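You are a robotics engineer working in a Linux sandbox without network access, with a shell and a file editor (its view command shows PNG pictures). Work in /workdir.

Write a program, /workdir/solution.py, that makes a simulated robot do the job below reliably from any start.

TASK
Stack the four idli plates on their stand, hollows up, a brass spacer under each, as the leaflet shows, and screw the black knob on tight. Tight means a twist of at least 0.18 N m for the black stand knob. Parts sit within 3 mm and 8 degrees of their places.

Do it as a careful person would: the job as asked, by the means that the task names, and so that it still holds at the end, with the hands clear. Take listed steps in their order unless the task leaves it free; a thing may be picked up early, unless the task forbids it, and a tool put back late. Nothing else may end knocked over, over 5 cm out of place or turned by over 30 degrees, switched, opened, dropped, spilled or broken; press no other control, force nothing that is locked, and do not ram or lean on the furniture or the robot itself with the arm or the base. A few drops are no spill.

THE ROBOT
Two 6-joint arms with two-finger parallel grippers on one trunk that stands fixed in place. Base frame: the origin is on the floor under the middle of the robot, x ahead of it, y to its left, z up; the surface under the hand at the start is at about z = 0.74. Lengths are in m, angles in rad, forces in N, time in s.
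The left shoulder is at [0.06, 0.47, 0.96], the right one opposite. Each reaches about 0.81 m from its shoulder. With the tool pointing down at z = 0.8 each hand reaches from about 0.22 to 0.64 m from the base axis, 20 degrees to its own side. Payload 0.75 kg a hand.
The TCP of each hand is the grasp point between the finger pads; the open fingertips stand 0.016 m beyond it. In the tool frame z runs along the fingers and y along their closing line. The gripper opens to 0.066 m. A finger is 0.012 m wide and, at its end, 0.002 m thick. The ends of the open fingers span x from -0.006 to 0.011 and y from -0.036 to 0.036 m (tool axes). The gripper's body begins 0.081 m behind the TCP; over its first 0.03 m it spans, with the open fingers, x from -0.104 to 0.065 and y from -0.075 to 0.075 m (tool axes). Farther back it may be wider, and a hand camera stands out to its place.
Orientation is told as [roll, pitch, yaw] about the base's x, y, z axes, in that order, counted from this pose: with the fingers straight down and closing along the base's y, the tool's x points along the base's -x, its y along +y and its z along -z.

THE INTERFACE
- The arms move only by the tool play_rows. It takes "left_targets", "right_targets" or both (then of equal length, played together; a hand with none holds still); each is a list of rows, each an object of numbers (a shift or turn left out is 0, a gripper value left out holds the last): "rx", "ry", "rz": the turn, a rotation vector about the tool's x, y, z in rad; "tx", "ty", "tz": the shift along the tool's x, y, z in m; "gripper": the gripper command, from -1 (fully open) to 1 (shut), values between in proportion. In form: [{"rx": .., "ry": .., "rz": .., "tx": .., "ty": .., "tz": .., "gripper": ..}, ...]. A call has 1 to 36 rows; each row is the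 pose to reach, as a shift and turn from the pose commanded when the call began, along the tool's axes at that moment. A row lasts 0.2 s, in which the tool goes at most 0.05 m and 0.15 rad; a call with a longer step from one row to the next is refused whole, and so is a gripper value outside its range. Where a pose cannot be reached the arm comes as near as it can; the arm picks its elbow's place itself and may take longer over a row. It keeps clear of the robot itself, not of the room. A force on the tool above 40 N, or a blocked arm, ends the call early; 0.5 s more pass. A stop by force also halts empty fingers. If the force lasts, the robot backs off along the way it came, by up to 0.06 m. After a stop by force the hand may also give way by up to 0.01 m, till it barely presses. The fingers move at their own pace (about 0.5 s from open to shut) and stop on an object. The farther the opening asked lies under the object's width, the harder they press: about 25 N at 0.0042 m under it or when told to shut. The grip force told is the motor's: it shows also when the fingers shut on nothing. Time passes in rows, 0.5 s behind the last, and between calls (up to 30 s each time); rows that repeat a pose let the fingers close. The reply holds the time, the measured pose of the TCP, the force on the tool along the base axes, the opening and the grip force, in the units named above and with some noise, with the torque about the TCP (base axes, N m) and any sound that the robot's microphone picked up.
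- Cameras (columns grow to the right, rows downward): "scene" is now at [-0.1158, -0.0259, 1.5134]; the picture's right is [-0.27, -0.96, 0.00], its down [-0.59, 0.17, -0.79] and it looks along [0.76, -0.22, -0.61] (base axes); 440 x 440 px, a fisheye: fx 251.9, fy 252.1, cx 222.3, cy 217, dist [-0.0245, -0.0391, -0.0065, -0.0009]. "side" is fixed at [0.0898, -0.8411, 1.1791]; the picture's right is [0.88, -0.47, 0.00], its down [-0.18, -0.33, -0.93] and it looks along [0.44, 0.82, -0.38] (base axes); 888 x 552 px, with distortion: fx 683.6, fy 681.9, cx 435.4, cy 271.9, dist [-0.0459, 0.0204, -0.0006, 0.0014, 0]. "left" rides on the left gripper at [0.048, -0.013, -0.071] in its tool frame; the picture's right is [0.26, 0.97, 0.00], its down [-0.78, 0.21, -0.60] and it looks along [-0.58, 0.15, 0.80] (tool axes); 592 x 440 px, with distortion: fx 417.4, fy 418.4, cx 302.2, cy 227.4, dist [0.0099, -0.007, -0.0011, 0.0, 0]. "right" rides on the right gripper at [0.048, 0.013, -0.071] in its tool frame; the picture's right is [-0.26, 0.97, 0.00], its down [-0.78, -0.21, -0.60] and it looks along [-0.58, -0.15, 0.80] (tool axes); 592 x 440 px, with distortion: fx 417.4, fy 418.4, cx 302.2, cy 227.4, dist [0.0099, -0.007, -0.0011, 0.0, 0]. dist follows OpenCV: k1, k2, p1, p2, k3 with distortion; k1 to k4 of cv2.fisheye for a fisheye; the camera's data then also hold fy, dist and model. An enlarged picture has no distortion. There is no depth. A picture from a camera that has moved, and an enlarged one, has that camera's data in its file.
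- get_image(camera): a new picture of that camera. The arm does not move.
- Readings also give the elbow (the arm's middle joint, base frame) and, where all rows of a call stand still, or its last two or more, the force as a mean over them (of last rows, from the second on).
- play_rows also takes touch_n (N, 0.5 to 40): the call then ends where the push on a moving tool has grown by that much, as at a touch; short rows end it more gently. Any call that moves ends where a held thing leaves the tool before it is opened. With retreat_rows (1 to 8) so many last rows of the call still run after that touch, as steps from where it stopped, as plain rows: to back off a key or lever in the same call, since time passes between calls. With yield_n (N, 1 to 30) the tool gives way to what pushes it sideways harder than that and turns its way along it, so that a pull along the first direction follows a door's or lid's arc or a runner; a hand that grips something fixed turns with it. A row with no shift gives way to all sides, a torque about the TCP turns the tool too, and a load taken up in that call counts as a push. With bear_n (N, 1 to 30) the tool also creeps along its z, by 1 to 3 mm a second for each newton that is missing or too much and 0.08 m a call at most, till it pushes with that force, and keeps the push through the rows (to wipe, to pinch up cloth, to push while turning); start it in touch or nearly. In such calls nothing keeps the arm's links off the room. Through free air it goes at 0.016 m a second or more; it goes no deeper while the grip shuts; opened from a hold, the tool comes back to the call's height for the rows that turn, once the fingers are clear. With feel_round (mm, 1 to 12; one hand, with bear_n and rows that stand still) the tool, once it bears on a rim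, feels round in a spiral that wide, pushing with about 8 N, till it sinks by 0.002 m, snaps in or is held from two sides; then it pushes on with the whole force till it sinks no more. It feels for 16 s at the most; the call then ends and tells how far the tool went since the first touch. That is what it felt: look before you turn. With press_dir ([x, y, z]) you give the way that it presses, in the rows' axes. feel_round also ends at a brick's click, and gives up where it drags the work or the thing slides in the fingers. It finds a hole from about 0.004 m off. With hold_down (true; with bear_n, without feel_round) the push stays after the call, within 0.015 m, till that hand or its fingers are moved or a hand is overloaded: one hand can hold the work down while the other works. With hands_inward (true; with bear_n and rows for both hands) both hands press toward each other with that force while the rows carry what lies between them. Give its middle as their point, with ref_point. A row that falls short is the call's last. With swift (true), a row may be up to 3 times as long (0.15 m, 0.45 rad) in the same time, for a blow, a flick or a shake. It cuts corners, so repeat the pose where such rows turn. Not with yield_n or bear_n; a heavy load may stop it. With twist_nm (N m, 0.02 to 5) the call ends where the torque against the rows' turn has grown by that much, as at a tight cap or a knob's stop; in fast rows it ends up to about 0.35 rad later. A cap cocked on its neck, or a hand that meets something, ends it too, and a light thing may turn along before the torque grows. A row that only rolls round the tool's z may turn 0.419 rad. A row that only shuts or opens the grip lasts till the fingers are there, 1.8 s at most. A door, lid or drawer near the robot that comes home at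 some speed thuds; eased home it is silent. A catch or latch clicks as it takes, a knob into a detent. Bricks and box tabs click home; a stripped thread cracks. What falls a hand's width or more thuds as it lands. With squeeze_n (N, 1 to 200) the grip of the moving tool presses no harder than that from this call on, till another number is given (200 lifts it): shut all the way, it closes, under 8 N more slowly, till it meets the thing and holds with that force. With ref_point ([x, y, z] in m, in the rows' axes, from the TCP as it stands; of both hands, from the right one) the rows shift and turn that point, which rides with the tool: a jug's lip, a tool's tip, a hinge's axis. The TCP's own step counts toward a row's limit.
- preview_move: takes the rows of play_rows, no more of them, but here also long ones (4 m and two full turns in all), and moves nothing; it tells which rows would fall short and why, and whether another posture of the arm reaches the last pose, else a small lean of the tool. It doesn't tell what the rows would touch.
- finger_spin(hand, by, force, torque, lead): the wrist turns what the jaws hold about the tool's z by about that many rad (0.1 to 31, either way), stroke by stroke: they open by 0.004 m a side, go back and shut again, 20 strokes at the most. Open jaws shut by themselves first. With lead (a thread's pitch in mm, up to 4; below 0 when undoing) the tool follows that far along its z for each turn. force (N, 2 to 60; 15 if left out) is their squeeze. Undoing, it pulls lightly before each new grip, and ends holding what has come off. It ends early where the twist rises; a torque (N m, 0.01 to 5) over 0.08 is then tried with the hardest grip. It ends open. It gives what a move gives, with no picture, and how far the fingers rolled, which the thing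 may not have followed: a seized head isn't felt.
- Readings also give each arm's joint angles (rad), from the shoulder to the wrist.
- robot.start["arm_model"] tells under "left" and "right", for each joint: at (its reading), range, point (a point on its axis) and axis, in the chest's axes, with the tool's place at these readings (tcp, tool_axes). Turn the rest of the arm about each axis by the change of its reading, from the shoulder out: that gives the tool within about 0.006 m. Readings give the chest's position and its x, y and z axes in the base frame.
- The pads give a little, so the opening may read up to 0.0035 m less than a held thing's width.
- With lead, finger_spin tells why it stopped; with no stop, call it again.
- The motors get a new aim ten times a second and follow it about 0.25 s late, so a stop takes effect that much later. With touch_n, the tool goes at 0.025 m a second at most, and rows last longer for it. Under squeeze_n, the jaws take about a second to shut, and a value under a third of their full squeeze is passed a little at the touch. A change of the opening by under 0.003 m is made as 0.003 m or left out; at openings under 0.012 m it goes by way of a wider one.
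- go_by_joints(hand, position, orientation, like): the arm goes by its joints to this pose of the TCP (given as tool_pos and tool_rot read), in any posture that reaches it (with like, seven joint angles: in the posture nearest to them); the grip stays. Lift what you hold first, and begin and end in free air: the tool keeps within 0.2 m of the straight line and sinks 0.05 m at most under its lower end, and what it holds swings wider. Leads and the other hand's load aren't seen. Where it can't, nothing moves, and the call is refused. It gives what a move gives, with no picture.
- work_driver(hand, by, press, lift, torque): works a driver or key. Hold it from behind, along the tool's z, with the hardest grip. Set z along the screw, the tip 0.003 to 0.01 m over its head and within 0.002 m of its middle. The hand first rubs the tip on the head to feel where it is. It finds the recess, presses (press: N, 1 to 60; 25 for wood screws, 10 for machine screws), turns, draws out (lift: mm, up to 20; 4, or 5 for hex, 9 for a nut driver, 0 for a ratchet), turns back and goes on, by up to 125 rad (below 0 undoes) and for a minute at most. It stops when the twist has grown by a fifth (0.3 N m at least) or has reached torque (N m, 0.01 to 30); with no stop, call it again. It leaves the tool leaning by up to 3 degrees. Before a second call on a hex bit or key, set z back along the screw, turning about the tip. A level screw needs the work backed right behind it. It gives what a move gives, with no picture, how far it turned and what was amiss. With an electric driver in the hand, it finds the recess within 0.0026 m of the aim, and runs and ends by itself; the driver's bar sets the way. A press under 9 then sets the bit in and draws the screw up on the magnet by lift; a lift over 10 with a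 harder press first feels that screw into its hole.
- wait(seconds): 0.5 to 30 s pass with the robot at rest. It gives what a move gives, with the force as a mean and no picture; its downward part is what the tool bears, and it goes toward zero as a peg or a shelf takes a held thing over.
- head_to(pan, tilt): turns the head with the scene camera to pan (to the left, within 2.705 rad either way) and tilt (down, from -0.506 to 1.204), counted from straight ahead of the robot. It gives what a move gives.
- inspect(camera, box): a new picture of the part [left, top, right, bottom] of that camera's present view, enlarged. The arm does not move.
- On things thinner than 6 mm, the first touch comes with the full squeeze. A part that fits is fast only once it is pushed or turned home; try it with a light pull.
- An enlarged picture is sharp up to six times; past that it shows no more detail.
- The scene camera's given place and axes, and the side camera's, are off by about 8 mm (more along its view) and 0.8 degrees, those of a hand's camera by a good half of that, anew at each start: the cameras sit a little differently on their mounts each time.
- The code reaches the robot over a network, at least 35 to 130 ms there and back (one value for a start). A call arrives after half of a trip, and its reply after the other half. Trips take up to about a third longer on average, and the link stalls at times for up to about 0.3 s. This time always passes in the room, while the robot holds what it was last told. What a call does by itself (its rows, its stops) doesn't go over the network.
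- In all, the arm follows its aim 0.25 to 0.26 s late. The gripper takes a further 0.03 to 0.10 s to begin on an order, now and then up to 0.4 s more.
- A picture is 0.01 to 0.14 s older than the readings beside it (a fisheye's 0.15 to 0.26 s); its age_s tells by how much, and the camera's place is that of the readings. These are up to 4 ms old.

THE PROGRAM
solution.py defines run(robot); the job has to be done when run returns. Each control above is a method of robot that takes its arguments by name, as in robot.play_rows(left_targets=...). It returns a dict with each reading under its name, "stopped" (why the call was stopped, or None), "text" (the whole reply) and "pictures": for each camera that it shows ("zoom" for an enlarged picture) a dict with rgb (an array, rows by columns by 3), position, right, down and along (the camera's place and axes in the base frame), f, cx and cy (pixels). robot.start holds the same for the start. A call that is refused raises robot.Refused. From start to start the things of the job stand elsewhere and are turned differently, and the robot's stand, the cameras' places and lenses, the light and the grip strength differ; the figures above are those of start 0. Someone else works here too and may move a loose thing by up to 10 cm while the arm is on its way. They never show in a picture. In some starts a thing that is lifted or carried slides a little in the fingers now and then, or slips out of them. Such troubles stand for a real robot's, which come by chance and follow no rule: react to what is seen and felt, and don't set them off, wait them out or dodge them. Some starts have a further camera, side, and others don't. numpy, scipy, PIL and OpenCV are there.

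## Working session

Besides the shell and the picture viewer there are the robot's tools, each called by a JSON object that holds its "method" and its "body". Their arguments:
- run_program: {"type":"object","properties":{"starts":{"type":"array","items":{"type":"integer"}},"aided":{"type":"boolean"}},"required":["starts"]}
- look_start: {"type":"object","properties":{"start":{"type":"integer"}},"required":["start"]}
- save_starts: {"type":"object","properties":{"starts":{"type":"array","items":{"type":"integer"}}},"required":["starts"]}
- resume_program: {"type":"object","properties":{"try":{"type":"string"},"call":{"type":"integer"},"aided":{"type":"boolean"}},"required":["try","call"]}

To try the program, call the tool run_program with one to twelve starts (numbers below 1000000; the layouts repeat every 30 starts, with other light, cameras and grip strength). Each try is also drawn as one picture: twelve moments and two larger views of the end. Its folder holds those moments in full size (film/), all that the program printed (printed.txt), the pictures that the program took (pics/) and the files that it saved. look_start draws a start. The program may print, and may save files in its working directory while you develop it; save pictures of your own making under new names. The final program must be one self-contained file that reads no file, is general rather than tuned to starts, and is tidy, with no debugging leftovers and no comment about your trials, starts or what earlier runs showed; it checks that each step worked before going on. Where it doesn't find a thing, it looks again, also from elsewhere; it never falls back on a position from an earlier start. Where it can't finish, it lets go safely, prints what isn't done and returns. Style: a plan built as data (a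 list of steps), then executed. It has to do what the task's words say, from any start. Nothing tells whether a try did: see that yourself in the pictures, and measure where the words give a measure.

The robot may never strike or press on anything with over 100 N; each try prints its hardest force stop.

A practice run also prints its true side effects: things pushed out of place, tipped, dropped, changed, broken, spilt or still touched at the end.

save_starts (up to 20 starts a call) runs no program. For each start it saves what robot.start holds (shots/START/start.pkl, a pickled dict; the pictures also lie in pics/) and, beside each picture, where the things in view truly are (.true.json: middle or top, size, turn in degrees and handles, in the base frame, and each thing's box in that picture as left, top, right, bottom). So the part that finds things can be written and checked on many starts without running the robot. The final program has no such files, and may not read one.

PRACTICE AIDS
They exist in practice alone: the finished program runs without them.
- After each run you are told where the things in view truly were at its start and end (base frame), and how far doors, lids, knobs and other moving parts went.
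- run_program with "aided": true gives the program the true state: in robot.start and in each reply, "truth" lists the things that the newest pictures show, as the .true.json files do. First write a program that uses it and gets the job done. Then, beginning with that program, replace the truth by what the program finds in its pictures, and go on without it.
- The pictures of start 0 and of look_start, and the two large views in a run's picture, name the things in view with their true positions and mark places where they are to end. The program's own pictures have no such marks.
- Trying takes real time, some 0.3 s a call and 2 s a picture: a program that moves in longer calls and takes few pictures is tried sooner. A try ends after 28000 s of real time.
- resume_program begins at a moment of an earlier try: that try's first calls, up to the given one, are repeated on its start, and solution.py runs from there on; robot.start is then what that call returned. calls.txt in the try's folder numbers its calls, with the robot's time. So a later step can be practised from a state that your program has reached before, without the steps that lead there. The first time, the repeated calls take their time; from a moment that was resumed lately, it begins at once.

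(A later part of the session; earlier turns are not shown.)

```bash
cd /workdir; sed -n 1,400p src/60_job.py
```

```text
# ---------------------------------------------------------------- the job

ORDER = ['spacer', 'plate'] * 4 + ['knob']                   # what goes on the rod, from below
WIDTH = {'spacer': 2 * SPACER_RADIUS, 'plate': 2 * HUB_RADIUS, 'knob': 2 * KNOB_RADIUS}
SEATS = TABLE + BOSS_TOP + np.cumsum([0] + [HEIGHT[kind] for kind in ORDER])
TIP = TABLE + ROD_TOP
CRUISE = TIP + 0.07                      # the TCP's height for passing over the rod
BESIDE = 0.22                            # how far from the rod a hand passes the stack at any height
GRIP_HEIGHT = {'spacer': 0.0095, 'plate': HUB_HEIGHT - 0.0013, 'knob': 0.0225}
GRIP_POINT = {'spacer': np.array([0.0033, 0, 0.011]), 'plate': np.array([0.0033, 0, 0.011]),
              'knob': np.array([0.0005, 0, 0.009])}
ENTRY = {'spacer': 0.0065, 'plate': 0.0065, 'knob': 0.004}      # so far below the rod's tip, a thing has gone on
SCREW_POINT = np.array([0.0, 0.0, 0.003])
ROD_POINT = np.array([0.003, 0, 0.008])
ROD_ROOM = 0.118                         # how much rod may stand above the grip of a tilted hand
HAND = np.array([[x, y, z] for y in (-0.075, 0, 0.075) for x, z in ((-0.035, -0.081), (0.035, -0.081))]
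                + [[-0.104, y, -0.096] for y in (-0.021, 0.021)] + [[0.07, y, -0.07] for y in (-0.03, 0.03)]
                + [[x, y, z] for x in (-0.03, 0.03) for y in (-0.03, 0.03) for z in (-0.14, -0.2)])
TILTS = -38 * DEG, 45 * DEG              # between these the hand's body stays off the table
PROFILE = {'spacer': [(SPACER_RADIUS, 0)], 'plate': [(HUB_RADIUS, 0)], 'knob': KNOB_STEM + KNOB_HEAD}
TUMBLES = {'spacer': (UP, math.pi), 'plate': (-UP, 12 * DEG), 'knob': (UP, math.pi)}      # an axis, and leans from it
FEEL = [0.0009 * toward(k * THIRD) for k in (0, 1, 2, 0.5, 1.5, 2.5)]      # where to try beside the rod's tip as seen
AIM_TWIST, ENOUGH_TWIST = 0.39, 0.28     # as read, with the wrist's own friction; the task asks for 0.18 N m


def need(condition, complaint):
    if not condition:
        raise Trouble(complaint)


def level_of(count):
    """The height of the top plate's underside with so many things on the rod, or the foot's if there is no plate."""
    return SEATS[2 * (count // 2) - 1] if count >= 2 else TABLE


def upright_tilt(held):
    """The tilt of the hand at which a held thing stands upright."""
    return math.atan2(-held.axis[0], -held.axis[2])


class Job:
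    def __init__(self, robot):
        self.body = Body(robot)
        self.arms = list(self.body.arms.values())
        self.head = Head(self.body)
        self.calibrated = False
        self.count = 0                   # how many things are on the rod
        self.unsure = False              # whether one more may have got on
        self.loose = []                  # the things still to be put on, as last seen
        self.doubted = []                # where a thing seemed to stand, but a nearer look did not bear it out
        self.stand = None                # the middle of the foot's underside
        self.viewer = None               # the arm whose view of the stand holds at present
        self.rise = 0.0                  # how much higher than it is that arm sees the rod's tip
        self.yaw = self.due_yaw = 0.0    # how the top plate is turned, and how it should be
        self.table_view = self.foot = None
        self.area = None                 # the corners of the part of the table where the things lay at first
        self.feel = itertools.cycle(FEEL)

    # Getting about

    def park(self, *arms):
        self.body.play({arm: arm.track(arm.over(arm.chain.shoulder + [0.26, 0, 0.07], hand_frame(0, 0), CRUISE))
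                        for arm in arms or self.arms})

    def other(self, arm):
        return self.arms[1 - self.arms.index(arm)]

    def make_way(self, arm):
        if abs(arm.pose()[0][1] - arm.chain.shoulder[1]) > 0.05:
            self.park(arm)

    def route(self, arm, p, R):
        """Waypoints to a pose: low over the table, or over the rod's height if the hand passes near the stand."""
        if self.stand is not None:
            low = arm.over(p, R, TRAY + 0.08)
            poses = [arm.pose(q) for q in arm.track(low)]
            room = BESIDE if arm.held else 0.15
            if all(np.linalg.norm(flat(p - self.stand)) > room and self.clear_of_stand(p, R) for p, R in poses):
                return low
        return arm.over(p, R, CRUISE)

    def travel(self, arm, p, R, **options):
        """Moves an arm to a pose, with the other arm out of the way."""
        self.make_way(self.other(arm))
        arm.go(*self.route(arm, p, R), **options)

    def viewpoint(self, arm, target, aside, elevation, distance):
        """A pose to look at a target from: flatter than asked where the reach needs it, farther where the stand is in the way."""
        for farther, flatter in itertools.product(np.arange(0, 0.3, 0.05), np.arange(0, 35, 4) * DEG):
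            p, R = arm.viewpoint(target, arm.bearing(target) + aside, elevation - flatter, distance + farther)
            q = arm.joints_for(p, R)
            if q is not None and q[2] > 0.6 and self.clear_of_stand(p, R):
                if farther: log('farther', farther)
                return p, R
        raise Trouble(f'the {arm.side} arm cannot get a view of {np.round(target, 2)}')

    def clear_of_stand(self, p, R):
        """Whether the hand, taken as a row of balls, keeps off the rod and the plates on it."""
        return self.stand is None or all(
            math.hypot(max(np.linalg.norm((p - back * R[:, 2] - self.stand)[:2]) - radius, 0), max(p[2] - back * R[2, 2] - top, 0)) > size
            for back, size in ((0, 0.05), (0.05, 0.07), (0.1, 0.11), (0.2, 0.06))
            for radius, top in ((PLATE_RADIUS, SEATS[self.count]), (0, TIP)))

    def least_tilt(self, arm, target, aside, point, tilts=range(30, 71, 5), bend=0.6):
        """Tool axes, tilted as little as the reach allows, with which a point of the tool gets to target."""
        for tilt in tilts:
            R = hand_frame(arm.bearing(target) + aside, tilt * DEG)
            q = arm.joints_for(target - R @ point, R)
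            if q is not None and q[2] > (bend if tilt else 0.3):
                return R
        raise Trouble(f'the {arm.side} arm cannot reach the stand')

    def nearest_arm(self, place):
        return min(self.arms, key=lambda arm: np.linalg.norm(arm.chain.shoulder - place))

    @property
    def tip(self):
        return np.r_[self.stand[:2], TIP + self.rise]

    # Finding things

    def find_stand(self, eye, top):
        """The stand in a view of the table, by its foot or its top plate. Returns whether it was found."""
        if self.count < 2:
            found = next(eye.gather(top, 'foot', TABLE), None)
        else:
            level = level_of(self.count)
            found = next((plate for plate in eye.gather(top, 'plate', level) if plate.seen_height > level - 0.012), None)
        if found is not None:
            self.foot, self.stand = found, np.r_[found.base[:2], TABLE]
        return found is not None

    def on_rod(self, kind, eye, point):
        """Whether what an eye sees at a point may be one of the things on the rod."""
        rod = np.array([np.r_[self.stand[:2], z + MIDDLE[kind]] for z in SEATS[:self.count + 1]])
        return np.linalg.norm(np.cross(rod - eye, unit(point - eye)), axis=1).min() < 0.012

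    def find_loose(self, eye, top, kind):
        """The things of a kind in a view of the table that stand upright and are not on the rod."""
        things = (thing for thing in eye.gather(top, kind, TRAY) if not self.on_rod(kind, thing.eye, thing.at(MIDDLE[kind]))
                  and (kind == 'plate' or all(np.linalg.norm(thing.base - place) > 0.005 for place in self.doubted)))
        return list(itertools.islice(things, ORDER[self.count:].count(kind)))

    def other_views(self):
        """Views of the table from the hands, for what the head does not see."""
        for arm in self.arms:
            for x, y in ((0.42, 0.3), (0.42, 0.85), (0.6, 0.5)):
                target = np.array([x, y * arm.chain.shoulder[1], TABLE])
                self.travel(arm, *self.viewpoint(arm, target, 0, 55 * DEG, 0.42), opening=OPEN)
                yield arm, arm.table()

    def survey(self):
        self.viewer = None
        self.park()
        self.head.aim(0.0, 0.9)
        self.table_view = self.head.table()
        if not self.find_stand(self.head, self.table_view):
            need(any(self.find_stand(*view) for view in self.other_views()), 'the stand is nowhere to be seen')
            self.foot = None
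            self.park()
        self.loose = [thing for kind in HEIGHT for thing in self.find_loose(self.head, self.table_view, kind)]
        log('survey', mm(self.stand), [(t.kind, mm(t.base[:2]), round(t.quality, 2)) for t in self.loose])

    def choose(self, kind):
        """The next loose thing of a kind: the right side first, and the nearer one first.
        Missing ones are looked for, and stood up if they have tumbled."""
        for _ in range(4):
            things, stray = [thing for thing in self.loose if thing.kind == kind], None
            if len(things) < ORDER[self.count:].count(kind):
                stray = self.find_stray(self.head, self.table_view, kind)
            for view in () if things or stray else self.other_views():
                things = self.find_loose(*view, kind)
                self.loose += things
                stray = None if things else self.find_stray(*view, kind)
                if things or stray:
                    break
            if stray is None:
                break
            self.stand_up(*stray)
            self.survey()
        need(things, f'no loose {kind} is to be seen')
        return min(things, key=lambda thing: (thing.base[1] > 0, thing.base[0]))

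    def calibrate(self):
        """Each arm looks at the plates on its side from several places, and so learns how far its readings are off."""
        plates, mounts = {}, {}
        for arm in self.arms:
            own = sorted((thing for thing in self.loose if thing.kind == 'plate' and self.nearest_arm(thing.base) is arm),
                         key=lambda thing: np.linalg.norm(thing.base - arm.chain.shoulder))
            need(own, f'no plate is to be seen on the {arm.side}')
            plates[arm], mounts[arm], arm.sightings = (own[0], own[:2][-1]), [], []
        self.area = [extreme([thing.base[:2] for thing in self.loose], 0) for extreme in (np.min, np.max)]
        for k, aside, elevation, distance in ((0, 0, 56, 0.26), (0, 0.7, 48, 0.22), (0, -0.7, 48, 0.22),
                                              (1, 0, 32, 0.24), (1, 0, 55, 0.22)):
            self.body.play({arm: arm.track([self.viewpoint(arm, plates[arm][k].at(PLATE_FACE), aside * arm.chain.sign,
                                                           elevation * DEG, distance)]) for arm in self.arms}, OPEN)
            for arm in self.arms:
                view = arm.look()
                mount, plate = arm.note_fingers(view), find_plate(view, plates[arm][k].base, 0.06)
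                if mount is not None:
                    mounts[arm].append(mount)
                if plate is not None:
                    arm.note_plate(view, plate, k, TRAY)
        pairs = []
        for arm in self.arms:
            need(mounts[arm] and len(arm.sightings) >= 4, f'the {arm.side} camera did not make out its fingers or the plates')
            arm.finger_mount = np.median(mounts[arm], 0)
            arm.mount = arm.finger_mount.copy()
            misfit = arm.learn()
            log('learn', arm.side, misfit, dg(arm.offsets), len(mounts[arm]), len(arm.sightings))
            need(misfit < 20, f'the views of the {arm.side} camera do not agree')
            for q, base, _, k, _ in arm.sightings:
                eye, R = arm.camera(*arm.pose(q))
                pairs.append((arm, Thing('plate', eye + R @ base), plates[arm][k]))
        if self.foot is not None:
            self.body.play({arm: arm.track(arm.over(*self.viewpoint(arm, self.stand + 0.08 * UP, 0, 35 * DEG, 0.33), 0.9))
                            for arm in self.arms})
            feet = [(arm, find_outline(arm.look(), 'foot', self.stand, [0.06, 0.06, 0]), self.foot) for arm in self.arms]
            pairs += [pair for pair in feet if pair[1].quality > 0.5]
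            log('feet', [pair[1].quality for pair in feet])
        misfit = self.head.agree(pairs)
        log('agree', misfit, mm(self.head.mount[:3]), dg(self.head.mount[3:]), [dg(a.offsets[0]) for a in self.arms])
        need(misfit < 15, 'the head and the hands do not see things in the same places')
        self.calibrated = True

    # The stand

    def see_stack(self, arm, count, turned=False):
        """Looks whether the stand carries so many things, each in its seat. Returns the top one as seen,
        or None. With turned, the top plate is new or has just been turned on the rod."""
        low = level_of(count)
        for aside in (0, 0.5, -0.5):
            base = np.r_[self.stand[:2], low]
            self.travel(arm, *self.viewpoint(arm, np.r_[base[:2], (low + TIP) / 2], aside, 40 * DEG, 0.22 + 0.55 * (TIP - low)),
                        opening=OPEN)
            if count < 2:
                top = seen = find_outline(arm.look(ball(base, 0.09)), 'foot', base, [0.025, 0.025, 0.006])
                log('foot', mm(seen.base - base), seen.quality)
                if seen.quality < 0.5:
                    continue
            else:
                top = seen = find_plate(arm.look(ball(base, 0.1)), base, 0.03)
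                if seen is not None: log('top plate', mm(seen.base - base), dg(seen.axis[:2]), dg(wrap(seen.yaw - self.due_yaw, THIRD)), seen.quality)
                if seen is None or abs(seen.base[2] - low) > 0.007 or seen.axis[2] < math.cos(4 * DEG):
                    continue
            if count % 2:
                kind, base = ORDER[count - 1], seen.base + (SEATS[count - 1] - low) * UP
                play = 0.004 * (kind == 'knob')
                reach = [0.002, 0.002, 0.004 + play] if count > 1 else [0.007, 0.007, 0.004]
                top = find_outline(arm.look(ball(base + MIDDLE[kind] * UP, 0.03)), kind, base + play * UP, reach)
                top.gap = top.base[2] - base[2]
                log('top', kind, mm(top.base - base), top.quality)
                if top.quality < 0.45 or abs(top.gap - play) > 0.005 + play:
                    continue
            if count >= 2:
                self.due_yaw += 0 if turned else wrap(seen.yaw - self.yaw, THIRD)
                self.yaw = seen.yaw
            self.stand, self.viewer = np.r_[seen.base[:2], TABLE], arm
            self.rise = seen.base[2] - low - 0.001 * (count < 2)
            return top
        return None

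    def find_tip(self, arm):
        """Takes the bearing of the rod's tip from two sides."""
        need(self.viewer is arm or self.see_stack(arm, self.count), 'the stand is not as it was')
        guess, views = self.tip, []
        for aside in (-0.55, 0.55):
            R = self.least_tilt(arm, guess + 0.02 * UP, aside, [-0.012, 0, 0.05])
            arm.go(*arm.over(guess - R @ [-0.012, 0, 0.05], R, TIP + 0.03))
            views.append(arm.look(ball(guess - 0.008 * UP, 0.024)))
        rod = find_rod(views, guess, min(0.025, TIP - SEATS[self.count] - 0.004), [0.007, 0.007, 0.002])
        log('rod', mm(rod.base[:2]), mm(rod.base - guess), rod.quality)
        need(rod.quality > 0.55, "the rod's tip is not where it should be")
        self.stand, self.rise = np.r_[rod.base[:2], TABLE], (rod.base[2] + guess[2]) / 2 - TIP

    def stand_is_still_there(self):
        """Whether the head sees the rims of the foot and the plates about as well here as anywhere near."""
        view = self.head.look(ball(self.stand + 0.03 * UP, 0.16))
        rims = [(FOOT_RADIUS, FOOT_RIM)] + [(PLATE_RADIUS, z - TABLE + PLATE_FACE) for z in SEATS[1:self.count:2]]
        edges = np.vstack([near_edges(view, self.stand, LEVEL, r, z, 30) for r, z in rims])
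        shifts = grid([0.11, 0.11, 0], 0.002)
        scores = shift_scores(view, view.tones, edges, shifts, 0.0014 * view.pixels_per_metre(self.stand), 0.12)
        here = scores[np.linalg.norm(shifts, axis=1) < 0.009].max()
        log('still', here, scores.max(), mm(shifts[scores.argmax()][:2]))
        return here > 0.8 * scores.max()

    def better_place(self):
        """A free place for the stand that both arms reach well, or None if it is well enough where it is."""
        room = free_room(self.table_view, self.stand, SEATS[self.count] - TABLE)
        spots = np.vstack([self.stand, self.table_view.points[room > FOOT_RADIUS + 0.008]])
        room = np.r_[0.1, room[room > FOOT_RADIUS + 0.008]]
        left, right = (np.linalg.norm((spots - arm.chain.shoulder)[:, :2], axis=1) for arm in self.arms)
        cost = (10 * np.maximum(right - 0.525, 0) + 5 * np.maximum(left - 0.61, 0)
                + 0.3 * np.linalg.norm(spots - self.stand, axis=1) + 3 * np.maximum(0.1 - room, 0))
        log('place', mm(self.stand), mm(spots[cost.argmin()]), cost[0], cost.min(), left[cost.argmin()], right[cost.argmin()])
        return spots[cost.argmin()] if cost[0] > cost.min() + 0.15 else None

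    def bring_stand(self):
        """Takes the stand by its rod to where both arms reach over it: lifted a little, or slid if plates weigh it down."""
        goal = self.better_place() if self.count < 7 else None
        if goal is None:
            return
        arm = self.nearest_arm(self.stand)
        self.find_tip(arm)
        grip = self.tip - 0.028 * UP
        R = self.least_tilt(arm, grip + 0.04 * UP, 0, ROD_POINT)
        self.viewer = None
        arm.go(*arm.over(grip - R @ ROD_POINT - 0.045 * toward(heading_of(R)), R, TIP + 0.03), opening=0.045)
        arm.go((grip - R @ ROD_POINT, R), step=0.015)
        arm.settle(ROD_POINT, grip, R, 0.001, 0.003)
        arm.stay(3, 0)
        log('rod width', arm.opening, dg(math.acos(-R[2, 2])))
        need(arm.opening > 0.002, 'the fingers missed the rod')
        lift = (0.032 if self.count < 2 else 0.014) * UP
        p, R = arm.pose()
        arm.go((p + lift, R), step=0.008)
        log('lifted', mm(arm.pose()[0] - p), self.body.now[arm.side + '_force'])
        p, R = arm.pose()
        arm.go((p + flat(goal - arm.point(ROD_POINT)), R), step=0.01, hold=2)
        log('carried', mm(arm.pose()[0] - p), dg(turn_of(arm.pose()[1] @ R.T)), self.body.now[arm.side + '_force'])
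        p, R = arm.pose()
        arm.go((p - lift, R), step=0.004, hold=1)
        arm.stay(2, 0.045)
        self.stand = np.r_[arm.point(ROD_POINT)[:2], TABLE]
        p, R = arm.pose()
        arm.go((p - 0.06 * toward(heading_of(R)) + 0.01 * UP, R), step=0.02)
        need(self.see_stack(arm, self.count), 'the stand is not where it was set down')
        log('set down', mm(self.stand - goal))
        need(np.linalg.norm(self.stand - goal) < 0.02, 'the stand is not where it should be')

    # Taking a thing up

    def crowding(self, thing, p, R):
        """By how much, in all, the open fingers and the hand come too near to other things."""
        half = WIDTH[thing.kind] / 2 + 0.007
        fingers = np.array([[x, s * (half + 0.003 + 0.43 * back), FINGER_END - back] for s in (1, -1)
                            for back in (0, 0.01, 0.02, 0.04) for x in (-0.002 - 0.3 * back, 0.009 + 0.21 * back)])
        others = [(t.base, RADIUS[t.kind], t.base[2] + HEIGHT[t.kind]) for t in self.loose
                  if np.linalg.norm(t.base - thing.base) > 0.012]
        others += [(self.stand, PLATE_RADIUS, SEATS[self.count]), (self.stand, 0.02, 2.0)]
        return sum(max(0.012 - np.maximum(np.linalg.norm((points - base)[:, :2], axis=1) - radius, points[:, 2] - top).min(), 0)
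                   for points in (p + fingers @ R.T, p + HAND @ R.T) for base, radius, top in others)

    def placing_axes(self, arm, held):
        """Tool axes that set a held thing upright over the rod, a plate turned against the one below."""
        R = frame_of(hand_frame(0, 0) @ held.axis).T @ hand_frame(0, 0)
        swing = arm.bearing(self.tip) - heading_of(R)
        if held.kind == 'plate' and self.count > 1:
            swing += wrap(self.due_yaw + THIRD / 2 - azimuth_of((R @ held.axes)[:, 0]) - swing, THIRD)
        return turn(UP * swing) @ R

    def choose_grip(self, arm, thing):
        """The tool's axes for taking a thing such that it can be put on the rod as well."""
        point, options = GRIP_POINT[thing.kind], []
        for tilt in (0, 12, 25, 41) if thing.kind == 'knob' else (25, 33, 41, 50):
            for aside in np.arange(-150, 151, 10) * DEG:
                R = frame_of(thing.axis) @ hand_frame(arm.bearing(thing.base) + aside, tilt * DEG)
                p = thing.at(GRIP_HEIGHT[thing.kind]) - R @ point
                held = thing.in_hand(p, R)
                S = self.placing_axes(arm, held)
                options.append((0.12 * tilt + 0.5 * abs(aside) + 2 * wrap(heading_of(S) - arm.bearing(self.tip)) ** 2
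                                + arm.strain((p, R), (p + 0.05 * UP, R), (self.tip + 0.025 * UP - S @ held.base, S))
                                + 400 * self.crowding(thing, p, R), R))
        cost, R = min(options, key=lambda option: option[0])
        log('grip', cost, dg(math.acos(-R[2, 2])), dg(wrap(heading_of(R) - arm.bearing(thing.base))))
        need(cost < math.inf, f'the {thing.kind} is out of reach')
        return R

    def look_at(self, arm, thing):
        """A loose thing as the hand's camera sees it from a little way off."""
        for aside in (0, 0.6):
            self.travel(arm, *self.viewpoint(arm, thing.at(MIDDLE[thing.kind]), aside, 50 * DEG, 0.22), opening=OPEN)
            if thing.kind == 'plate':
                seen = find_plate(arm.look(), thing.base, 0.03)
            else:
                seen = find_outline(arm.look(ball(thing.base, 0.04)), thing.kind, thing.base, [0.012, 0.012, 0.005])
            if seen is not None: log('look', thing.kind, mm(seen.base - thing.base), dg(seen.axis[:2]), seen.quality)
            if seen is not None and seen.quality > 0.6:
                return seen
        self.doubted.append(thing.base)
        raise Trouble(f'the {thing.kind} does not stand where it seemed to')

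    def look_closely(self, arm, thing):
        """A thing just ahead of the fingers, or between them."""
        view = arm.look(ball(thing.at(GRIP_HEIGHT[thing.kind]), 0.025))
        if thing.tumbled:
            seen = find_tumbled([view], thing.kind, thing.centre, [0.004, 0.004, 0], thing.axis, 0)
        else:
            seen = find_outline(view, thing.kind, thing.base, [0.005, 0.005, 0.002], thing.axes)
        log('close', mm(seen.base - thing.base), seen.quality, dg(lean_of(seen.axis)))
        need(seen.quality > (0.25 if thing.tumbled else 0.45), f'the {thing.kind} is not before the fingers')
        return seen

    def shut_on(self, arm, thing):
        arm.stay(3, 0)
        log('width', arm.opening)
        need(-0.005 < arm.opening - WIDTH[thing.kind] < 0.002, f'the fingers did not close on the {thing.kind}')

    def grasp(self, arm, thing, R, way=UP):
        """Comes at a thing from above, or from another way, and grips it. Returns the thing as last seen."""
```

```bash
cd /workdir; sed -n 400,810p src/60_job.py
```

```text
        """Comes at a thing from above, or from another way, and grips it. Returns the thing as last seen."""
        point = GRIP_POINT[thing.kind]
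        arm.go(*self.route(arm, thing.at(GRIP_HEIGHT[thing.kind]) + 0.03 * way - R @ point, R), opening=WIDTH[thing.kind] + 0.014)
        thing = self.look_closely(arm, thing)
        grip = thing.at(GRIP_HEIGHT[thing.kind])
        arm.go((grip + 0.012 * way - R @ point, R), step=0.01)
        arm.settle(point, grip + 0.012 * way, R, 0.002, 0.004)
        arm.go((grip - R @ point, R), step=0.004)
        miss = arm.settle(point, grip, R, 0.0009, 0.0009)
        log('settle', mm(miss))
        need(np.linalg.norm(miss) < 0.003, f'the fingers do not get to the {thing.kind}')
        self.shut_on(arm, thing)
        return thing

    def lift(self, arm, thing):
        """Lifts a thing that the fingers have shut on."""
        p, R = arm.pose()
        arm.held, arm.origin = thing.in_hand(p, R), thing
        arm.held.base[1] = 0
        arm.go((p + 0.05 * UP, R), step=0.012)

    def pick(self, arm, thing):
        seen = self.look_at(arm, thing)
        seen = self.grasp(arm, seen, self.choose_grip(arm, seen))
        self.loose.remove(thing)
        self.lift(arm, seen)
        if seen.kind != 'knob':          # the knob's wall mirrors the tray; it shows well only over the stack
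            self.see_held(arm)

    def see_held(self, arm):
        """Looks how the held thing sits in the fingers now."""
        kind, (p, R) = arm.held.kind, arm.pose()
        base, axes = p + R @ arm.held.base, R @ arm.held.axes
        view = arm.look(ball(base + GRIP_HEIGHT[kind] * axes[:, 2], 0.027))
        seen = find_outline(view, kind, base, [0.008] * 3, axes, 0.03 if kind == 'knob' else 0.1)
        log('held', mm(R.T @ (seen.base - base)), dg(turn_of(seen.axes @ axes.T)), seen.quality, arm.opening)
        need(seen.quality > 0.5, f'the {kind} has slid in the fingers')
        if kind == 'plate':
            seen = find_held_plate(arm.look(), seen) or seen
            log('  vents', mm(R.T @ (seen.base - base)), dg(turn_of(seen.axes @ axes.T)), seen.quality)
        arm.held = seen.in_hand(p, R)

    def put_back(self, arm):
        """Sets the held thing down where it came from."""
        R = arm.origin.axes @ arm.held.axes.T
        p = arm.origin.base - R @ arm.held.base
        self.travel(arm, p + 0.03 * UP, R, step=0.025)
        arm.go((p + 0.012 * UP, R), step=0.008)
        arm.settle(arm.held.base, arm.origin.base + 0.008 * UP, R, 0.002, 0.003, 4)
        arm.go((p, R), step=0.003, hold=1)

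    def let_go(self, arm, height):
        """Opens the fingers and takes them straight up to a height."""
        arm.stay(2, min(arm.opening + 0.016, OPEN))
        arm.held = None
        p, R = arm.pose()
        if p[2] < height:
            arm.go((arm.within_reach(p + 0.03 * UP, R), R), arm.raised(p, R, max(height, p[2] + 0.03)), step=0.02)

    # Putting a thing on the rod

    def find_bore(self, arm, aim, R):
        """Brings the held thing's bore down over the rod's tip. Returns whether it went on."""
        mouth = arm.held.base
        arm.go((aim + 0.006 * UP - R @ mouth, R), step=0.005)
        arm.settle(mouth, aim + 0.004 * UP, R, 0.0005, 0.0015)
        log('hover', mm(aim + 0.004 * UP - arm.point(mouth)))
        depths = []
        while len(depths) < 6 or depths[-1] > depths[-5] + 0.001:
            miss = aim - arm.point(mouth)
            log('  press', mm(miss), self.body.now[arm.side + '_force'])
            if miss[2] > ENTRY[arm.held.kind]:
                return True
            depths.append(miss[2])
            arm.nudge(mouth, np.r_[0.8 * miss[:2], -0.002], R)
        return False

    def lower(self, arm, height, R):
        """Slides the held thing down the rod until its underside is at a height."""
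        mouth = arm.held.base
        start = arm.point(mouth)[2]
        for z in np.linspace(start, height, 2 + int((start - height) / 0.03))[1:]:
            arm.go((np.r_[self.stand[:2], z] - R @ mouth, R), step=0.008)
            log('  lower', mm(np.r_[self.stand[:2], z] - arm.point(mouth)), self.body.now[arm.side + '_force'])

    def carry_to_rod(self, arm):
        """Carries the held thing low over the table, and lifts it only beside the stand."""
        here, axes = arm.pose()
        R = self.placing_axes(arm, arm.held)
        p = self.tip + 0.025 * UP - R @ arm.held.base
        away = flat(here - self.stand)
        beside = here - unit(away) * max(np.linalg.norm(away) - BESIDE, 0)
        axes = turn(UP * (arm.bearing(beside) - arm.bearing(here))) @ axes
        arm.go((arm.within_reach(beside, axes), axes), (arm.within_reach(np.r_[beside[:2], p[2]], R), R), (p, R), step=0.025)

    def put_on(self, arm):
        kind, self.viewer, self.unsure = arm.held.kind, None, True
        self.carry_to_rod(arm)
        for again in range(3):
            need(self.stand_is_still_there(), 'the stand has been moved')
            self.see_held(arm)
            R = self.placing_axes(arm, arm.held)
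            if self.find_bore(arm, self.tip + (next(self.feel) if again else 0), R):
                break
            arm.go((self.tip + 0.025 * UP - R @ arm.held.base, R), step=0.008)
            arm.settle(arm.held.base, self.tip + 0.025 * UP, R, 0.005, 0.006, 4)
        else:
            raise Trouble(f'the {kind} does not go on the rod')
        if kind == 'knob':
            arm.stay(4, **arm.pressing(4))
            log('knob depth', mm(self.tip - arm.point(arm.held.base)))
            need(arm.point(arm.held.base)[2] > self.tip[2] - 0.013, 'the knob has gone past the rod')
            arm.held = None
            arm.swing(self.tip, -math.pi, **arm.pressing(6))
            arm.stay(4, **arm.pressing(1))
        else:
            self.lower(arm, self.tip[2] - HEIGHT[kind] - 0.013, R)
            rod = find_rod([arm.look(ball(self.tip - 0.01 * UP, 0.02))], self.tip, 0.009, [0.002] * 3)
            log('through', rod.quality)
            need(rod.quality > 0.62, f'the rod does not come through the {kind}')
            self.lower(arm, self.rise + max(SEATS[self.count] - 0.001, TIP - ROD_ROOM - GRIP_HEIGHT[kind]), R)
        self.let_go(arm, TIP + 0.04)

    def note_stacked(self, arm):
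        """Looks whether the next thing sits on the rod, and counts it if so."""
        new_plate = ORDER[self.count] == 'plate'
        if not self.see_stack(arm, self.count + 1, new_plate):
            return False
        if new_plate:
            self.due_yaw = self.due_yaw + THIRD / 2 if self.count > 1 else self.yaw
        self.count, self.unsure = self.count + 1, False
        return True

    def stack(self, kind):
        """Puts the next thing on the rod."""
        if self.unsure and self.note_stacked(self.nearest_arm(self.stand)):
            return
        self.unsure = False
        thing = self.choose(kind)
        arm = self.nearest_arm(thing.base)
        self.find_tip(arm)
        self.pick(arm, thing)
        self.put_on(arm)
        need(self.note_stacked(arm), f'the {kind} is not in its seat')

    def stagger(self):
        """Turns the top plate on the rod, if need be, so that its hollows lie between those below."""
        for _ in range(3):
            error = wrap(self.yaw - self.due_yaw, THIRD)
            log('stagger', dg(error))
            if abs(error) < 3 * DEG:
                return
            arm = self.nearest_arm(self.stand)
            plate = self.see_stack(arm, self.count)
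            need(plate, 'the stand is not as it was')
            plate.axes = turn(UP * plate.yaw)
            R = self.least_tilt(arm, self.tip + 0.02 * UP, error / 2, GRIP_POINT['plate'], (25, 33, 41))
            plate = self.grasp(arm, plate, R)
            arm.swing(plate.base, -error)
            self.let_go(arm, TIP + 0.04)
            need(self.see_stack(arm, self.count, True), 'the plate is not in its seat')
        need(abs(wrap(self.yaw - self.due_yaw, THIRD)) < 5 * DEG, 'the plate is not turned as the leaflet shows')

    # The knob

    def wind_back(self, arm, knob, tilt):
        """Turns the open fingers back round the knob and centres them on it; a tilted hand swings
        higher, to keep off the top plate. Returns the knob as seen."""
        p, R = arm.pose()
        if tilt:
            arm.go((p + 0.014 * UP, R), step=0.007)
        arm.swing(knob.base, 2 * math.pi)
        knob = self.look_closely(arm, Thing('knob', knob.base))
        grip, R = knob.at(GRIP_HEIGHT['knob']), hand_frame(heading_of(arm.pose()[1]), tilt)
        if tilt:
            arm.go((grip + 0.003 * UP - R @ SCREW_POINT, R), step=0.005)
        arm.settle(SCREW_POINT, grip, R, 0.0007, 0.002, 6)
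        log('stroke', mm(knob.base - self.tip), mm(grip - arm.point(SCREW_POINT)))
        return knob

    def press_home(self, arm, knob):
        """Turns the knob on in small steps, pressing the stand onto the table so that it does not turn along.
        Returns the twist that was reached."""
        arm.stay(6, **arm.pressing(9))
        twists, height = [0.0] * 3, arm.pose()[0][2]
        while len(twists) < 19 and np.mean(twists[-2:]) < AIM_TWIST and arm.pose()[0][2] > height - 0.003:
            arm.swing(knob.base, -0.08, **arm.pressing(9))
            twists.append(arm.twist())
        log('twists', np.round(twists, 2), mm(arm.pose()[0][2] - height), self.body.now[arm.side + '_gripper_force'])
        arm.stay(5, **arm.pressing(1))
        return max(np.median(twists[n:n + 3]) for n in range(len(twists) - 2))

    def tighten(self):
        """Runs the knob down stroke by stroke, and then turns it tight."""
        if self.count < len(ORDER):
            self.stack('knob')
        arm = self.nearest_arm(self.stand)
        knob = self.see_stack(arm, self.count)
        if knob is None:
            self.count, self.unsure = self.count - 1, True
            raise Trouble('the knob is not on the rod')
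        grip = knob.at(GRIP_HEIGHT['knob'])
        R = self.least_tilt(arm, grip + 0.01 * UP, 0, SCREW_POINT, (0, 15, 20, 25, 30, 35, 40), 0.95)
        tilt = round(math.acos(min(-R[2, 2], 1)), 3)
        self.travel(arm, arm.within_reach(grip + 0.03 * UP - R @ SCREW_POINT, R), R, opening=WIDTH['knob'] + 0.016)
        knob = self.look_closely(arm, knob)
        arm.go((knob.at(GRIP_HEIGHT['knob']) - R @ SCREW_POINT, R), step=0.008)
        seated, turned = False, 0.0
        while turned < 70:
            knob = self.wind_back(arm, knob, tilt)
            self.shut_on(arm, knob)
            if seated:
                twist = self.press_home(arm, knob)
                seated, turned = twist > 0.15, turned + 5
            else:
                angle, stopped = arm.swing(arm.point(SCREW_POINT), -2 * math.pi, twist_nm=0.12)
                twist, turned = 0.0, turned + max(-angle, 1.0)
                seated = stopped is not None or turned > 45
            arm.stay(2, WIDTH['knob'] + 0.016)
            if twist > ENOUGH_TWIST:
                break
        self.let_go(arm, TIP + 0.06)
        need(twist > ENOUGH_TWIST, 'the knob does not get tight')
        knob = self.see_stack(arm, self.count)
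        need(knob and knob.gap < 0.0038, 'the knob is not down on the top plate')
        print(f'The knob is tight: the wrist read {twist:.2f} N m.')

    # Things that have tumbled

    def find_stray(self, eye, top, kind):
        """A tumbled thing of a kind in a view of the table: the arm that has looked it over and the thing, or None."""
        guesses, plates = [], [thing.at(PLATE_FACE) for thing in self.loose if thing.kind == 'plate']
        if self.count > 1:
            plates.insert(0, np.r_[self.stand[:2], level_of(self.count) + PLATE_FACE])
        for place in likely_places(top, kind, TRAY, False):
            sight = place + MIDDLE[kind] * UP - top.pos
            if self.on_rod(kind, top.pos, top.pos + sight) or any(
                    thing.kind == kind and np.linalg.norm(thing.base - place) < 0.012 for thing in self.loose):
                continue
            for floor in plates * (kind != 'plate') + [place]:
                centre = top.pos + sight * (floor[2] + HEIGHT[kind] / 2 - top.pos[2]) / sight[2]
                if np.linalg.norm(flat(centre - floor)) < PLATE_RADIUS:
                    break
            guesses.append(find_tumbled([eye.look(ball(centre, RADIUS[kind] + 0.025))], kind, centre, [0.012, 0.012, 0], *TUMBLES[kind]))
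        log('strays', kind, [(mm(g.centre), round(g.quality, 2)) for g in guesses])
        for guess in sorted(guesses, key=lambda guess: -guess.quality)[:3]:
            if guess.quality > 0.48:
                arm = self.nearest_arm(guess.base)
                thing = self.look_over(arm, guess)
                if thing is not None:
                    return arm, thing
        return None

    def look_over(self, arm, guess):
        """A tumbled thing as a hand sees it from two sides, or None."""
        kind, views = guess.kind, []
        for aside in (-0.55, 0.55):
            self.travel(arm, *self.viewpoint(arm, guess.centre, aside, 50 * DEG, 0.19 + RADIUS[kind]), opening=OPEN)
            views.append(arm.look(ball(guess.centre, RADIUS[kind] + 0.025)))
        if kind == 'plate' and any(find_plate(view, guess.centre, 0.03) for view in views):
            return None
        thing = find_tumbled(views, kind, guess.centre, [0.014] * 3, *TUMBLES[kind])
        log('looked over', mm(thing.centre), dg(lean_of(thing.axis)), dg(azimuth_of(thing.axis)), thing.quality)
        return thing if thing.quality > 0.42 else None

    def grip_across(self, arm, thing, low, high):
        """The tool's axes for a grip across a tumbled thing, such that it comes as near to upright as can be
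        when the hand is tilted between low and high."""
        options = []
        for heading, tilt in itertools.product(azimuth_of(thing.axis) + np.arange(0, 360, 10) * DEG, np.linspace(*TILTS, 13)):
            R = hand_frame(heading, tilt)
            if abs(R[:, 1] @ thing.axis) < 0.15:
                R = turn(np.cross(thing.axis, R[:, 1]) * (R[:, 1] @ thing.axis)) @ R
                p = thing.at(GRIP_HEIGHT[thing.kind]) - R @ GRIP_POINT[thing.kind]
                wanted = upright_tilt(thing.in_hand(p, R))
                end = np.clip(wanted, low, high)
                options.append((10 * abs(wanted - end) + tilt ** 2 + end ** 2 + 0.5 * abs(wrap(heading - arm.bearing(p)))
                                + arm.strain((p, R), (p + 0.05 * UP, R)) + 400 * self.crowding(thing, p, R), R))
        cost, R = min(options, key=lambda option: option[0])
        log('across', cost, dg(math.acos(-R[2, 2])), dg(wrap(heading_of(R) - arm.bearing(thing.base))))
        need(cost < math.inf, f'the tumbled {thing.kind} is out of reach')
        return R

    def free_spot(self, arm, held, near):
        """How a held thing is to be set down on a clear spot, as near to upright as the hand's tilt allows."""
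        points, room = self.table_view.points[::8, ::8].reshape(-1, 3), clear_room(self.table_view)[::8, ::8].ravel()
        cost = (np.linalg.norm(points - near, axis=1) + 20 * np.maximum(RADIUS[held.kind] + 0.03 - room, 0)
                + 5 * np.maximum(BESIDE - np.linalg.norm(points - self.stand, axis=1), 0)
                + 3 * np.linalg.norm(points[:, :2] - np.clip(points[:, :2], *self.area), axis=1))
        tilt = np.clip(upright_tilt(held), *TILTS)
        lean = abs(upright_tilt(held) - tilt)
        height = (TRAY - TABLE) / 2 - min(z * math.cos(lean) - r * math.sin(lean) for r, z in PROFILE[held.kind])
        for n in [n for n in cost.argsort() if room[n] > RADIUS[held.kind]][:400]:
            for aside in (0, 2.4, -2.4):
                R = hand_frame(arm.bearing(points[n]) + aside, tilt)
                p = points[n] + height * UP - R @ held.base
                if arm.strain((p, R), (p + 0.05 * UP, R)) < 1 and self.clear_of_stand(p, R):
                    log('spot', mm(points[n]), room[n], cost[n], aside, dg(tilt), dg(lean))
                    return Thing(held.kind, p + R @ held.base, R @ held.axes)
        raise Trouble(f'there is no room to set the {held.kind} down')

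    def turn_over(self, giver):
        """Passes an upturned plate to the other hand, which takes the other end of the hub. Returns that arm."""
        taker, held = self.other(giver), giver.held.reversed()
        way = unit([0, taker.chain.shoulder[1], 0])
        place = np.array([min(self.stand[0] + 0.17, 0.53), 0, TIP + 0.09])
        R = hand_frame(azimuth_of(way), math.pi / 2)
        R = frame_of(way) @ frame_of(R @ held.axis).T @ R
        S = hand_frame(azimuth_of(-way), 65 * DEG)
        plate = Thing('plate', place, R @ held.axes)
        p = plate.at(GRIP_HEIGHT['plate']) - S @ GRIP_POINT['plate']
        spot = self.free_spot(taker, plate.in_hand(p, S), flat(taker.chain.shoulder) + [0.35, 0, TABLE])
        giver.go(*giver.over(place - R @ held.base, R, place[2]), step=0.025)
        taker.go((p + 0.14 * way, S), (p + 0.06 * way, S), opening=WIDTH['plate'] + 0.014)
        try:
            plate.base = giver.point(held.base)
            seen = find_outline(taker.look(ball(plate.at(HUB_HEIGHT), 0.035)), 'plate', plate.base, [0.014] * 3, plate.axes)
            log('offered', mm(seen.base - plate.base), seen.quality, giver.q.round(2), taker.q.round(2))
            need(seen.quality > 0.45, 'the other hand does not see the hub')
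            plate = self.grasp(taker, seen, S, way)
            giver.held, taker.held, taker.origin = None, plate.in_hand(*taker.pose()), spot
        finally:
            empty, back = (giver, -way) if taker.held else (taker, way)
            empty.stay(2, WIDTH['plate'] + 0.014)
            p, R = empty.pose()
            empty.go((p + 0.1 * back, R), step=0.015)
            self.park(empty)
        return taker

    def stand_up(self, arm, thing):
        """Takes up a tumbled thing and sets it down the right way up, or nearer to it, on a clear spot."""
        if thing.kind == 'plate':
            thing = thing.reversed()
            self.lift(arm, self.grasp(arm, thing, self.grip_across(arm, thing, TILTS[0], -20 * DEG)))
            arm = self.turn_over(arm)
        else:
            R = self.grip_across(arm, thing, *TILTS)
            self.lift(arm, self.grasp(arm, thing, R, unit(UP - R[:, 2])))
            arm.origin = self.free_spot(arm, arm.held, thing.base)
        self.put_back(arm)
        self.let_go(arm, TRAY + 0.09)

    # After trouble

    def withdraw(self):
        """Sets down what the hands hold, or leaves it on the rod if it does not come off, and takes them away."""
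        for arm in self.arms:
            if arm.held is not None and arm.opening > WIDTH[arm.held.kind] - 0.006:
                try:
                    self.put_back(arm)
                except Trouble:
                    offset = arm.point(arm.held.base) - self.tip
                    if np.linalg.norm(flat(offset)) > 0.03 or offset[2] > 0.003:
                        raise
            if arm.opening < OPEN - 0.005:
                self.let_go(arm, TRAY + 0.09)
            arm.held = None
        self.park()

    def recover(self):
        self.withdraw()
        self.survey()
        if self.calibrated:
            self.bring_stand()


PLAN = ([('find the parts', Job.survey),
         ('calibrate the arms and cameras', Job.calibrate),
         ('find the parts exactly', Job.survey),
         ('bring the stand within reach', Job.bring_stand)]
        + [step for n in (1, 2, 3, 4) for step in ((f'put spacer {n} on the rod', Job.stack, 'spacer'),
                                                   (f'put plate {n} on the rod', Job.stack, 'plate'),
                                                   (f'stagger plate {n}', Job.stagger))]
        + [('set the knob on the rod', Job.stack, 'knob'),
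           ('screw the knob tight', Job.tighten),
           ('take the hands clear', Job.park)])
ATTEMPTS = 5


def carry_out(job, text, action, *arguments):
    """Does one step of the plan, starting it afresh after trouble. Returns whether it worked."""
    for attempt in range(ATTEMPTS):
        try:
            if attempt:
                job.recover()
            action(job, *arguments)
            return True
        except (Trouble, ArithmeticError, LookupError, ValueError, cv2.error) as trouble:
            print(f'Trouble in the step "{text}": {trouble}')
            log('TROUBLE', text, trouble, '' if isinstance(trouble, Trouble) else traceback.format_exc())
    return False


def run(robot):
    job = Job(robot)
    for number, step in enumerate(PLAN):
        if not carry_out(job, *step):
            carry_out(job, 'let go', Job.withdraw)
            print('Not done: ' + '; '.join(text for text, *_ in PLAN[number:]))
            return
    print('Done.')
```

```bash
cd /workdir; cat dev/dbg.py dev/full.py dev/s1.py dev/last.sh
```

```text
import pickle, time, sys, traceback
np.set_printoptions(precision=4, suppress=True, linewidth=200, legacy='1.25')
def truth(d,name): return [t for t in d['truth'] if name in t['name']]
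REC=[]; LOG=[]; CALLS=[0]
def rec(tag,view=None,**k):
    d=dict(tag=tag,call=CALLS[0],**k)
    if view is not None:
        d['view']=dict(png=cv2.imencode('.png',view.rgb.astype(np.uint8))[1],position=view.pos,right=view.R[:,0],down=view.R[:,1],along=view.R[:,2],f=view.f[0],fy=view.f[1],cx=view.c[0],cy=view.c[1],dist=view.dist,model='fisheye' if view.fisheye else 'radial'); d['hands']=view.hands
    REC.append(d)
def dump():
    pickle.dump(REC,open('rec.pkl','wb')); open('log.txt','w').write('\n'.join(LOG)+'\n')
def mm(v): return np.round(np.asarray(v)*1e3,1)
def dg(v): return np.round(np.degrees(v),2)
def log(*a): LOG.append(f'{CALLS[0]} '+' '.join(f'{x:.4g}' if isinstance(x,float) else str(x) for x in a))
def _wrap_look(cls):
    old=cls.look
    def look(self,points=None):
        v=old(self,points); f=sys._getframe(1)
        loc={k:(dict(kind=x.kind,base=x.base.copy(),axes=x.axes.copy()) if isinstance(x,Thing) else x) for k,x in f.f_locals.items() if isinstance(x,(Thing,float,str)) or (isinstance(x,np.ndarray) and x.size<10)}
        rec(f.f_code.co_name,v,side=getattr(self,'side','head'),loc=loc,zoom=points is not None); return v
    cls.look=look
_wrap_look(Arm); _wrap_look(Head)
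def _wrap_count(name):
    old=getattr(Body,name)
    def f(self,*a,**k):
        CALLS[0]+=1; r=old(self,*a,**k)
        if name=='call' and r['stopped']: log('STOPPED',r['stopped'])
        return r
    setattr(Body,name,f)
_wrap_count('call'); _wrap_count('picture')
def guarded(f):
    def run(robot):
        try: f(robot)
        except Exception: log(traceback.format_exc()); print(traceback.format_exc()[-300:])
        finally: dump()
    return run
def save(j,name):
    r=j.body.robot; j.body.robot=None; top=getattr(j,'top',None); now=j.body.now; j.body.now={k:v for k,v in now.items() if k!='pictures'}
    def plain(o,seen):
        if isinstance(o,itertools.cycle): return ("val",None)
        if id(o) in seen: return ('ref',id(o))
        if type(o).__name__ in ('Job','Body','Arm','Head','Chain','View','Thing'):
            seen.add(id(o)); return ('obj',id(o),type(o).__name__,{k:plain(v.astype(np.uint8) if k=='rgb' else v,seen) for k,v in o.__dict__.items() if k not in ('tones','grey') and not (k=='points' and type(o).__name__=='View')})
        if isinstance(o,list): return ('list',[plain(v,seen) for v in o])
        if isinstance(o,tuple): return ('tuple',[plain(v,seen) for v in o])
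        if isinstance(o,dict): return ('dict',[(plain(k,seen),plain(v,seen)) for k,v in o.items()])
        return ('val',o)
    pickle.dump(plain(j,set()),open(f'state_{CALLS[0]:04d}_{name}.pkl','wb')); j.body.robot=r; j.body.now=now; open('log.txt','w').write('\n'.join(LOG)+'\n')
def restore(path,robot):
    objs={}
    def back(t):
        if t[0]=='ref': return objs[t[1]]
        if t[0]=='obj':
            o=objs[t[1]]=object.__new__(globals()[t[2]]); o.__dict__.update({k:back(v) for k,v in t[3].items()})
            if t[2]=='View':
                o.rgb=o.rgb.astype(np.float32); o.tones=np.log(o.rgb+40); o.grey=np.log(o.rgb.mean(2)+40)
                if hasattr(o,'seen'): o.points=mosaic([o]).points
            return o
        if t[0]=='list': return [back(v) for v in t[1]]
        if t[0]=='tuple': return tuple(back(v) for v in t[1])
        if t[0]=='dict': return {back(k):back(v) for k,v in t[1]}
        return t[1]
    j=back(pickle.load(open(path,'rb'))); j.body.robot=robot; j.body.now=robot.start; [a.read() for a in j.arms]; CALLS[0]=int(path.split('state_')[1][:4]); return j
def truths(robot,*names,camera='scene'):
    r=robot.get_image(camera=camera); CALLS[0]+=1; T=r.get('truth',[]); T=T if isinstance(T,list) else T['things']
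    return [(t['name'][-6:],t['centre'],t['tilt'],t['yaw']) for t in T if any(n in t['name'] for n in names)]
def fix(j):
    if getattr(j,'area',None) is None: j.area=[np.array([0.29,-0.43]),np.array([0.55,0.32])]
    j.feel=itertools.cycle(FEEL); j.__dict__.setdefault('doubted',[])
    for t in j.loose: t.tumbled=False
    return j
def topple(j,arm,thing,place,aside=0.0,t0=-36,t1=47,drop=0.003,floor=TRAY):
    """practice only: takes an upright thing and lays it down on its side"""
    seen=j.look_at(arm,thing)
    def best(P,t,a0): return min((hand_frame(arm.bearing(P)+a,t*DEG) for a in np.arange(-2.6,2.6,0.2)),key=lambda R:arm.strain((P+0.015*UP,R),(P+0.07*UP,R))+0.3*abs(wrap(heading_of(R)-arm.bearing(P)-a0))+400*j.crowding(Thing('spacer',P),P+0.015*UP,R))
    R=best(seen.base,t0,0)
    j.lift(arm,j.grasp(arm,seen,R))
    S=best(np.r_[place[:2],floor+drop],t1,aside)
    c=arm.held.centre; p=np.r_[place[:2],floor+RADIUS[thing.kind]+drop]-S@c
    j.travel(arm,p+0.04*UP,S); arm.go((p,S),step=0.005); arm.settle(c,p+S@c,S,0.002,0.002,4)
    j.let_go(arm,TRAY+0.09); j.park()
_carry=carry_out
def verdict(j):
    r=j.body.robot.get_image(camera='scene'); CALLS[0]+=1; T=r.get('truth',[]); T=T if isinstance(T,list) else T['things']
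    P=sorted([t for t in T if 'plate' in t['name']],key=lambda t:t['centre'][2])
    log('VERDICT',[t['centre'][2] for t in P],'stagger',[round((b['yaw']-a['yaw'])%120-60) for a,b in zip(P,P[1:])],[(t['centre'][2],t['yaw']) for t in T if 'knob' in t['name'] or 'foot' in t['name']],'top',P[-1]['yaw'] if P else None)
def carry_out(job,text,*a):
    log('=====',text,job.body.now['time']); ok=_carry(job,text,*a)
    if text.startswith('set the knob') or text.startswith('take the hands'): verdict(job)
    if ok and not text.startswith('stagger'): save(job,str([s[0] for s in PLAN].index(text)+1) if text!='let go' else 'x')
    return ok
run=guarded(run)
def yaws(robot):
    return [(t[1][2],t[3]) for t in sorted(truths(robot,'plate','foot'),key=lambda t:t[1][2]) if abs(t[1][1]+0.05)<0.05]
@guarded
def run(robot):
    j=fix(restore(glob.glob('/workdir/runs/046_start68/state_0237*')[0],robot))
    for error in np.radians([8.7,8.7,-8.7,-8.7,20,-20]):
        arm = j.nearest_arm(j.stand)
        plate = j.see_stack(arm, j.count)
        plate.axes = turn(UP * plate.yaw)
        R = j.least_tilt(arm, j.tip + 0.02 * UP, error / 2, GRIP_POINT['plate'], (25, 33, 41))
        log('Y0',dg(error),yaws(robot))
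        plate = j.grasp(arm, plate, R)
        h=heading_of(arm.pose()[1]); log('Y grasp',yaws(robot),arm.q)
        a=arm.swing(plate.base, -error)
        log('Y swing',a,dg(heading_of(arm.pose()[1])-h),yaws(robot),arm.q)
        arm.stay(2, min(arm.opening + 0.016, OPEN))
        log('Y open',dg(heading_of(arm.pose()[1])-h),yaws(robot))
        j.let_go(arm, TIP + 0.04)
        log('Y up',yaws(robot))
import glob
#!/bin/bash
cd /workdir; n=${1:-$(ls runs | tail -1 | cut -c1-3)}
for d in runs/${n}_*; do echo "## $d $(ls $d | grep state | tail -3 | tr '\n' ' ')"; grep -v "  press\|  lower" $d/log.txt | grep -E "${2:-.}" | sed 's/array//g' | cut -c1-${3:-260}; done
```

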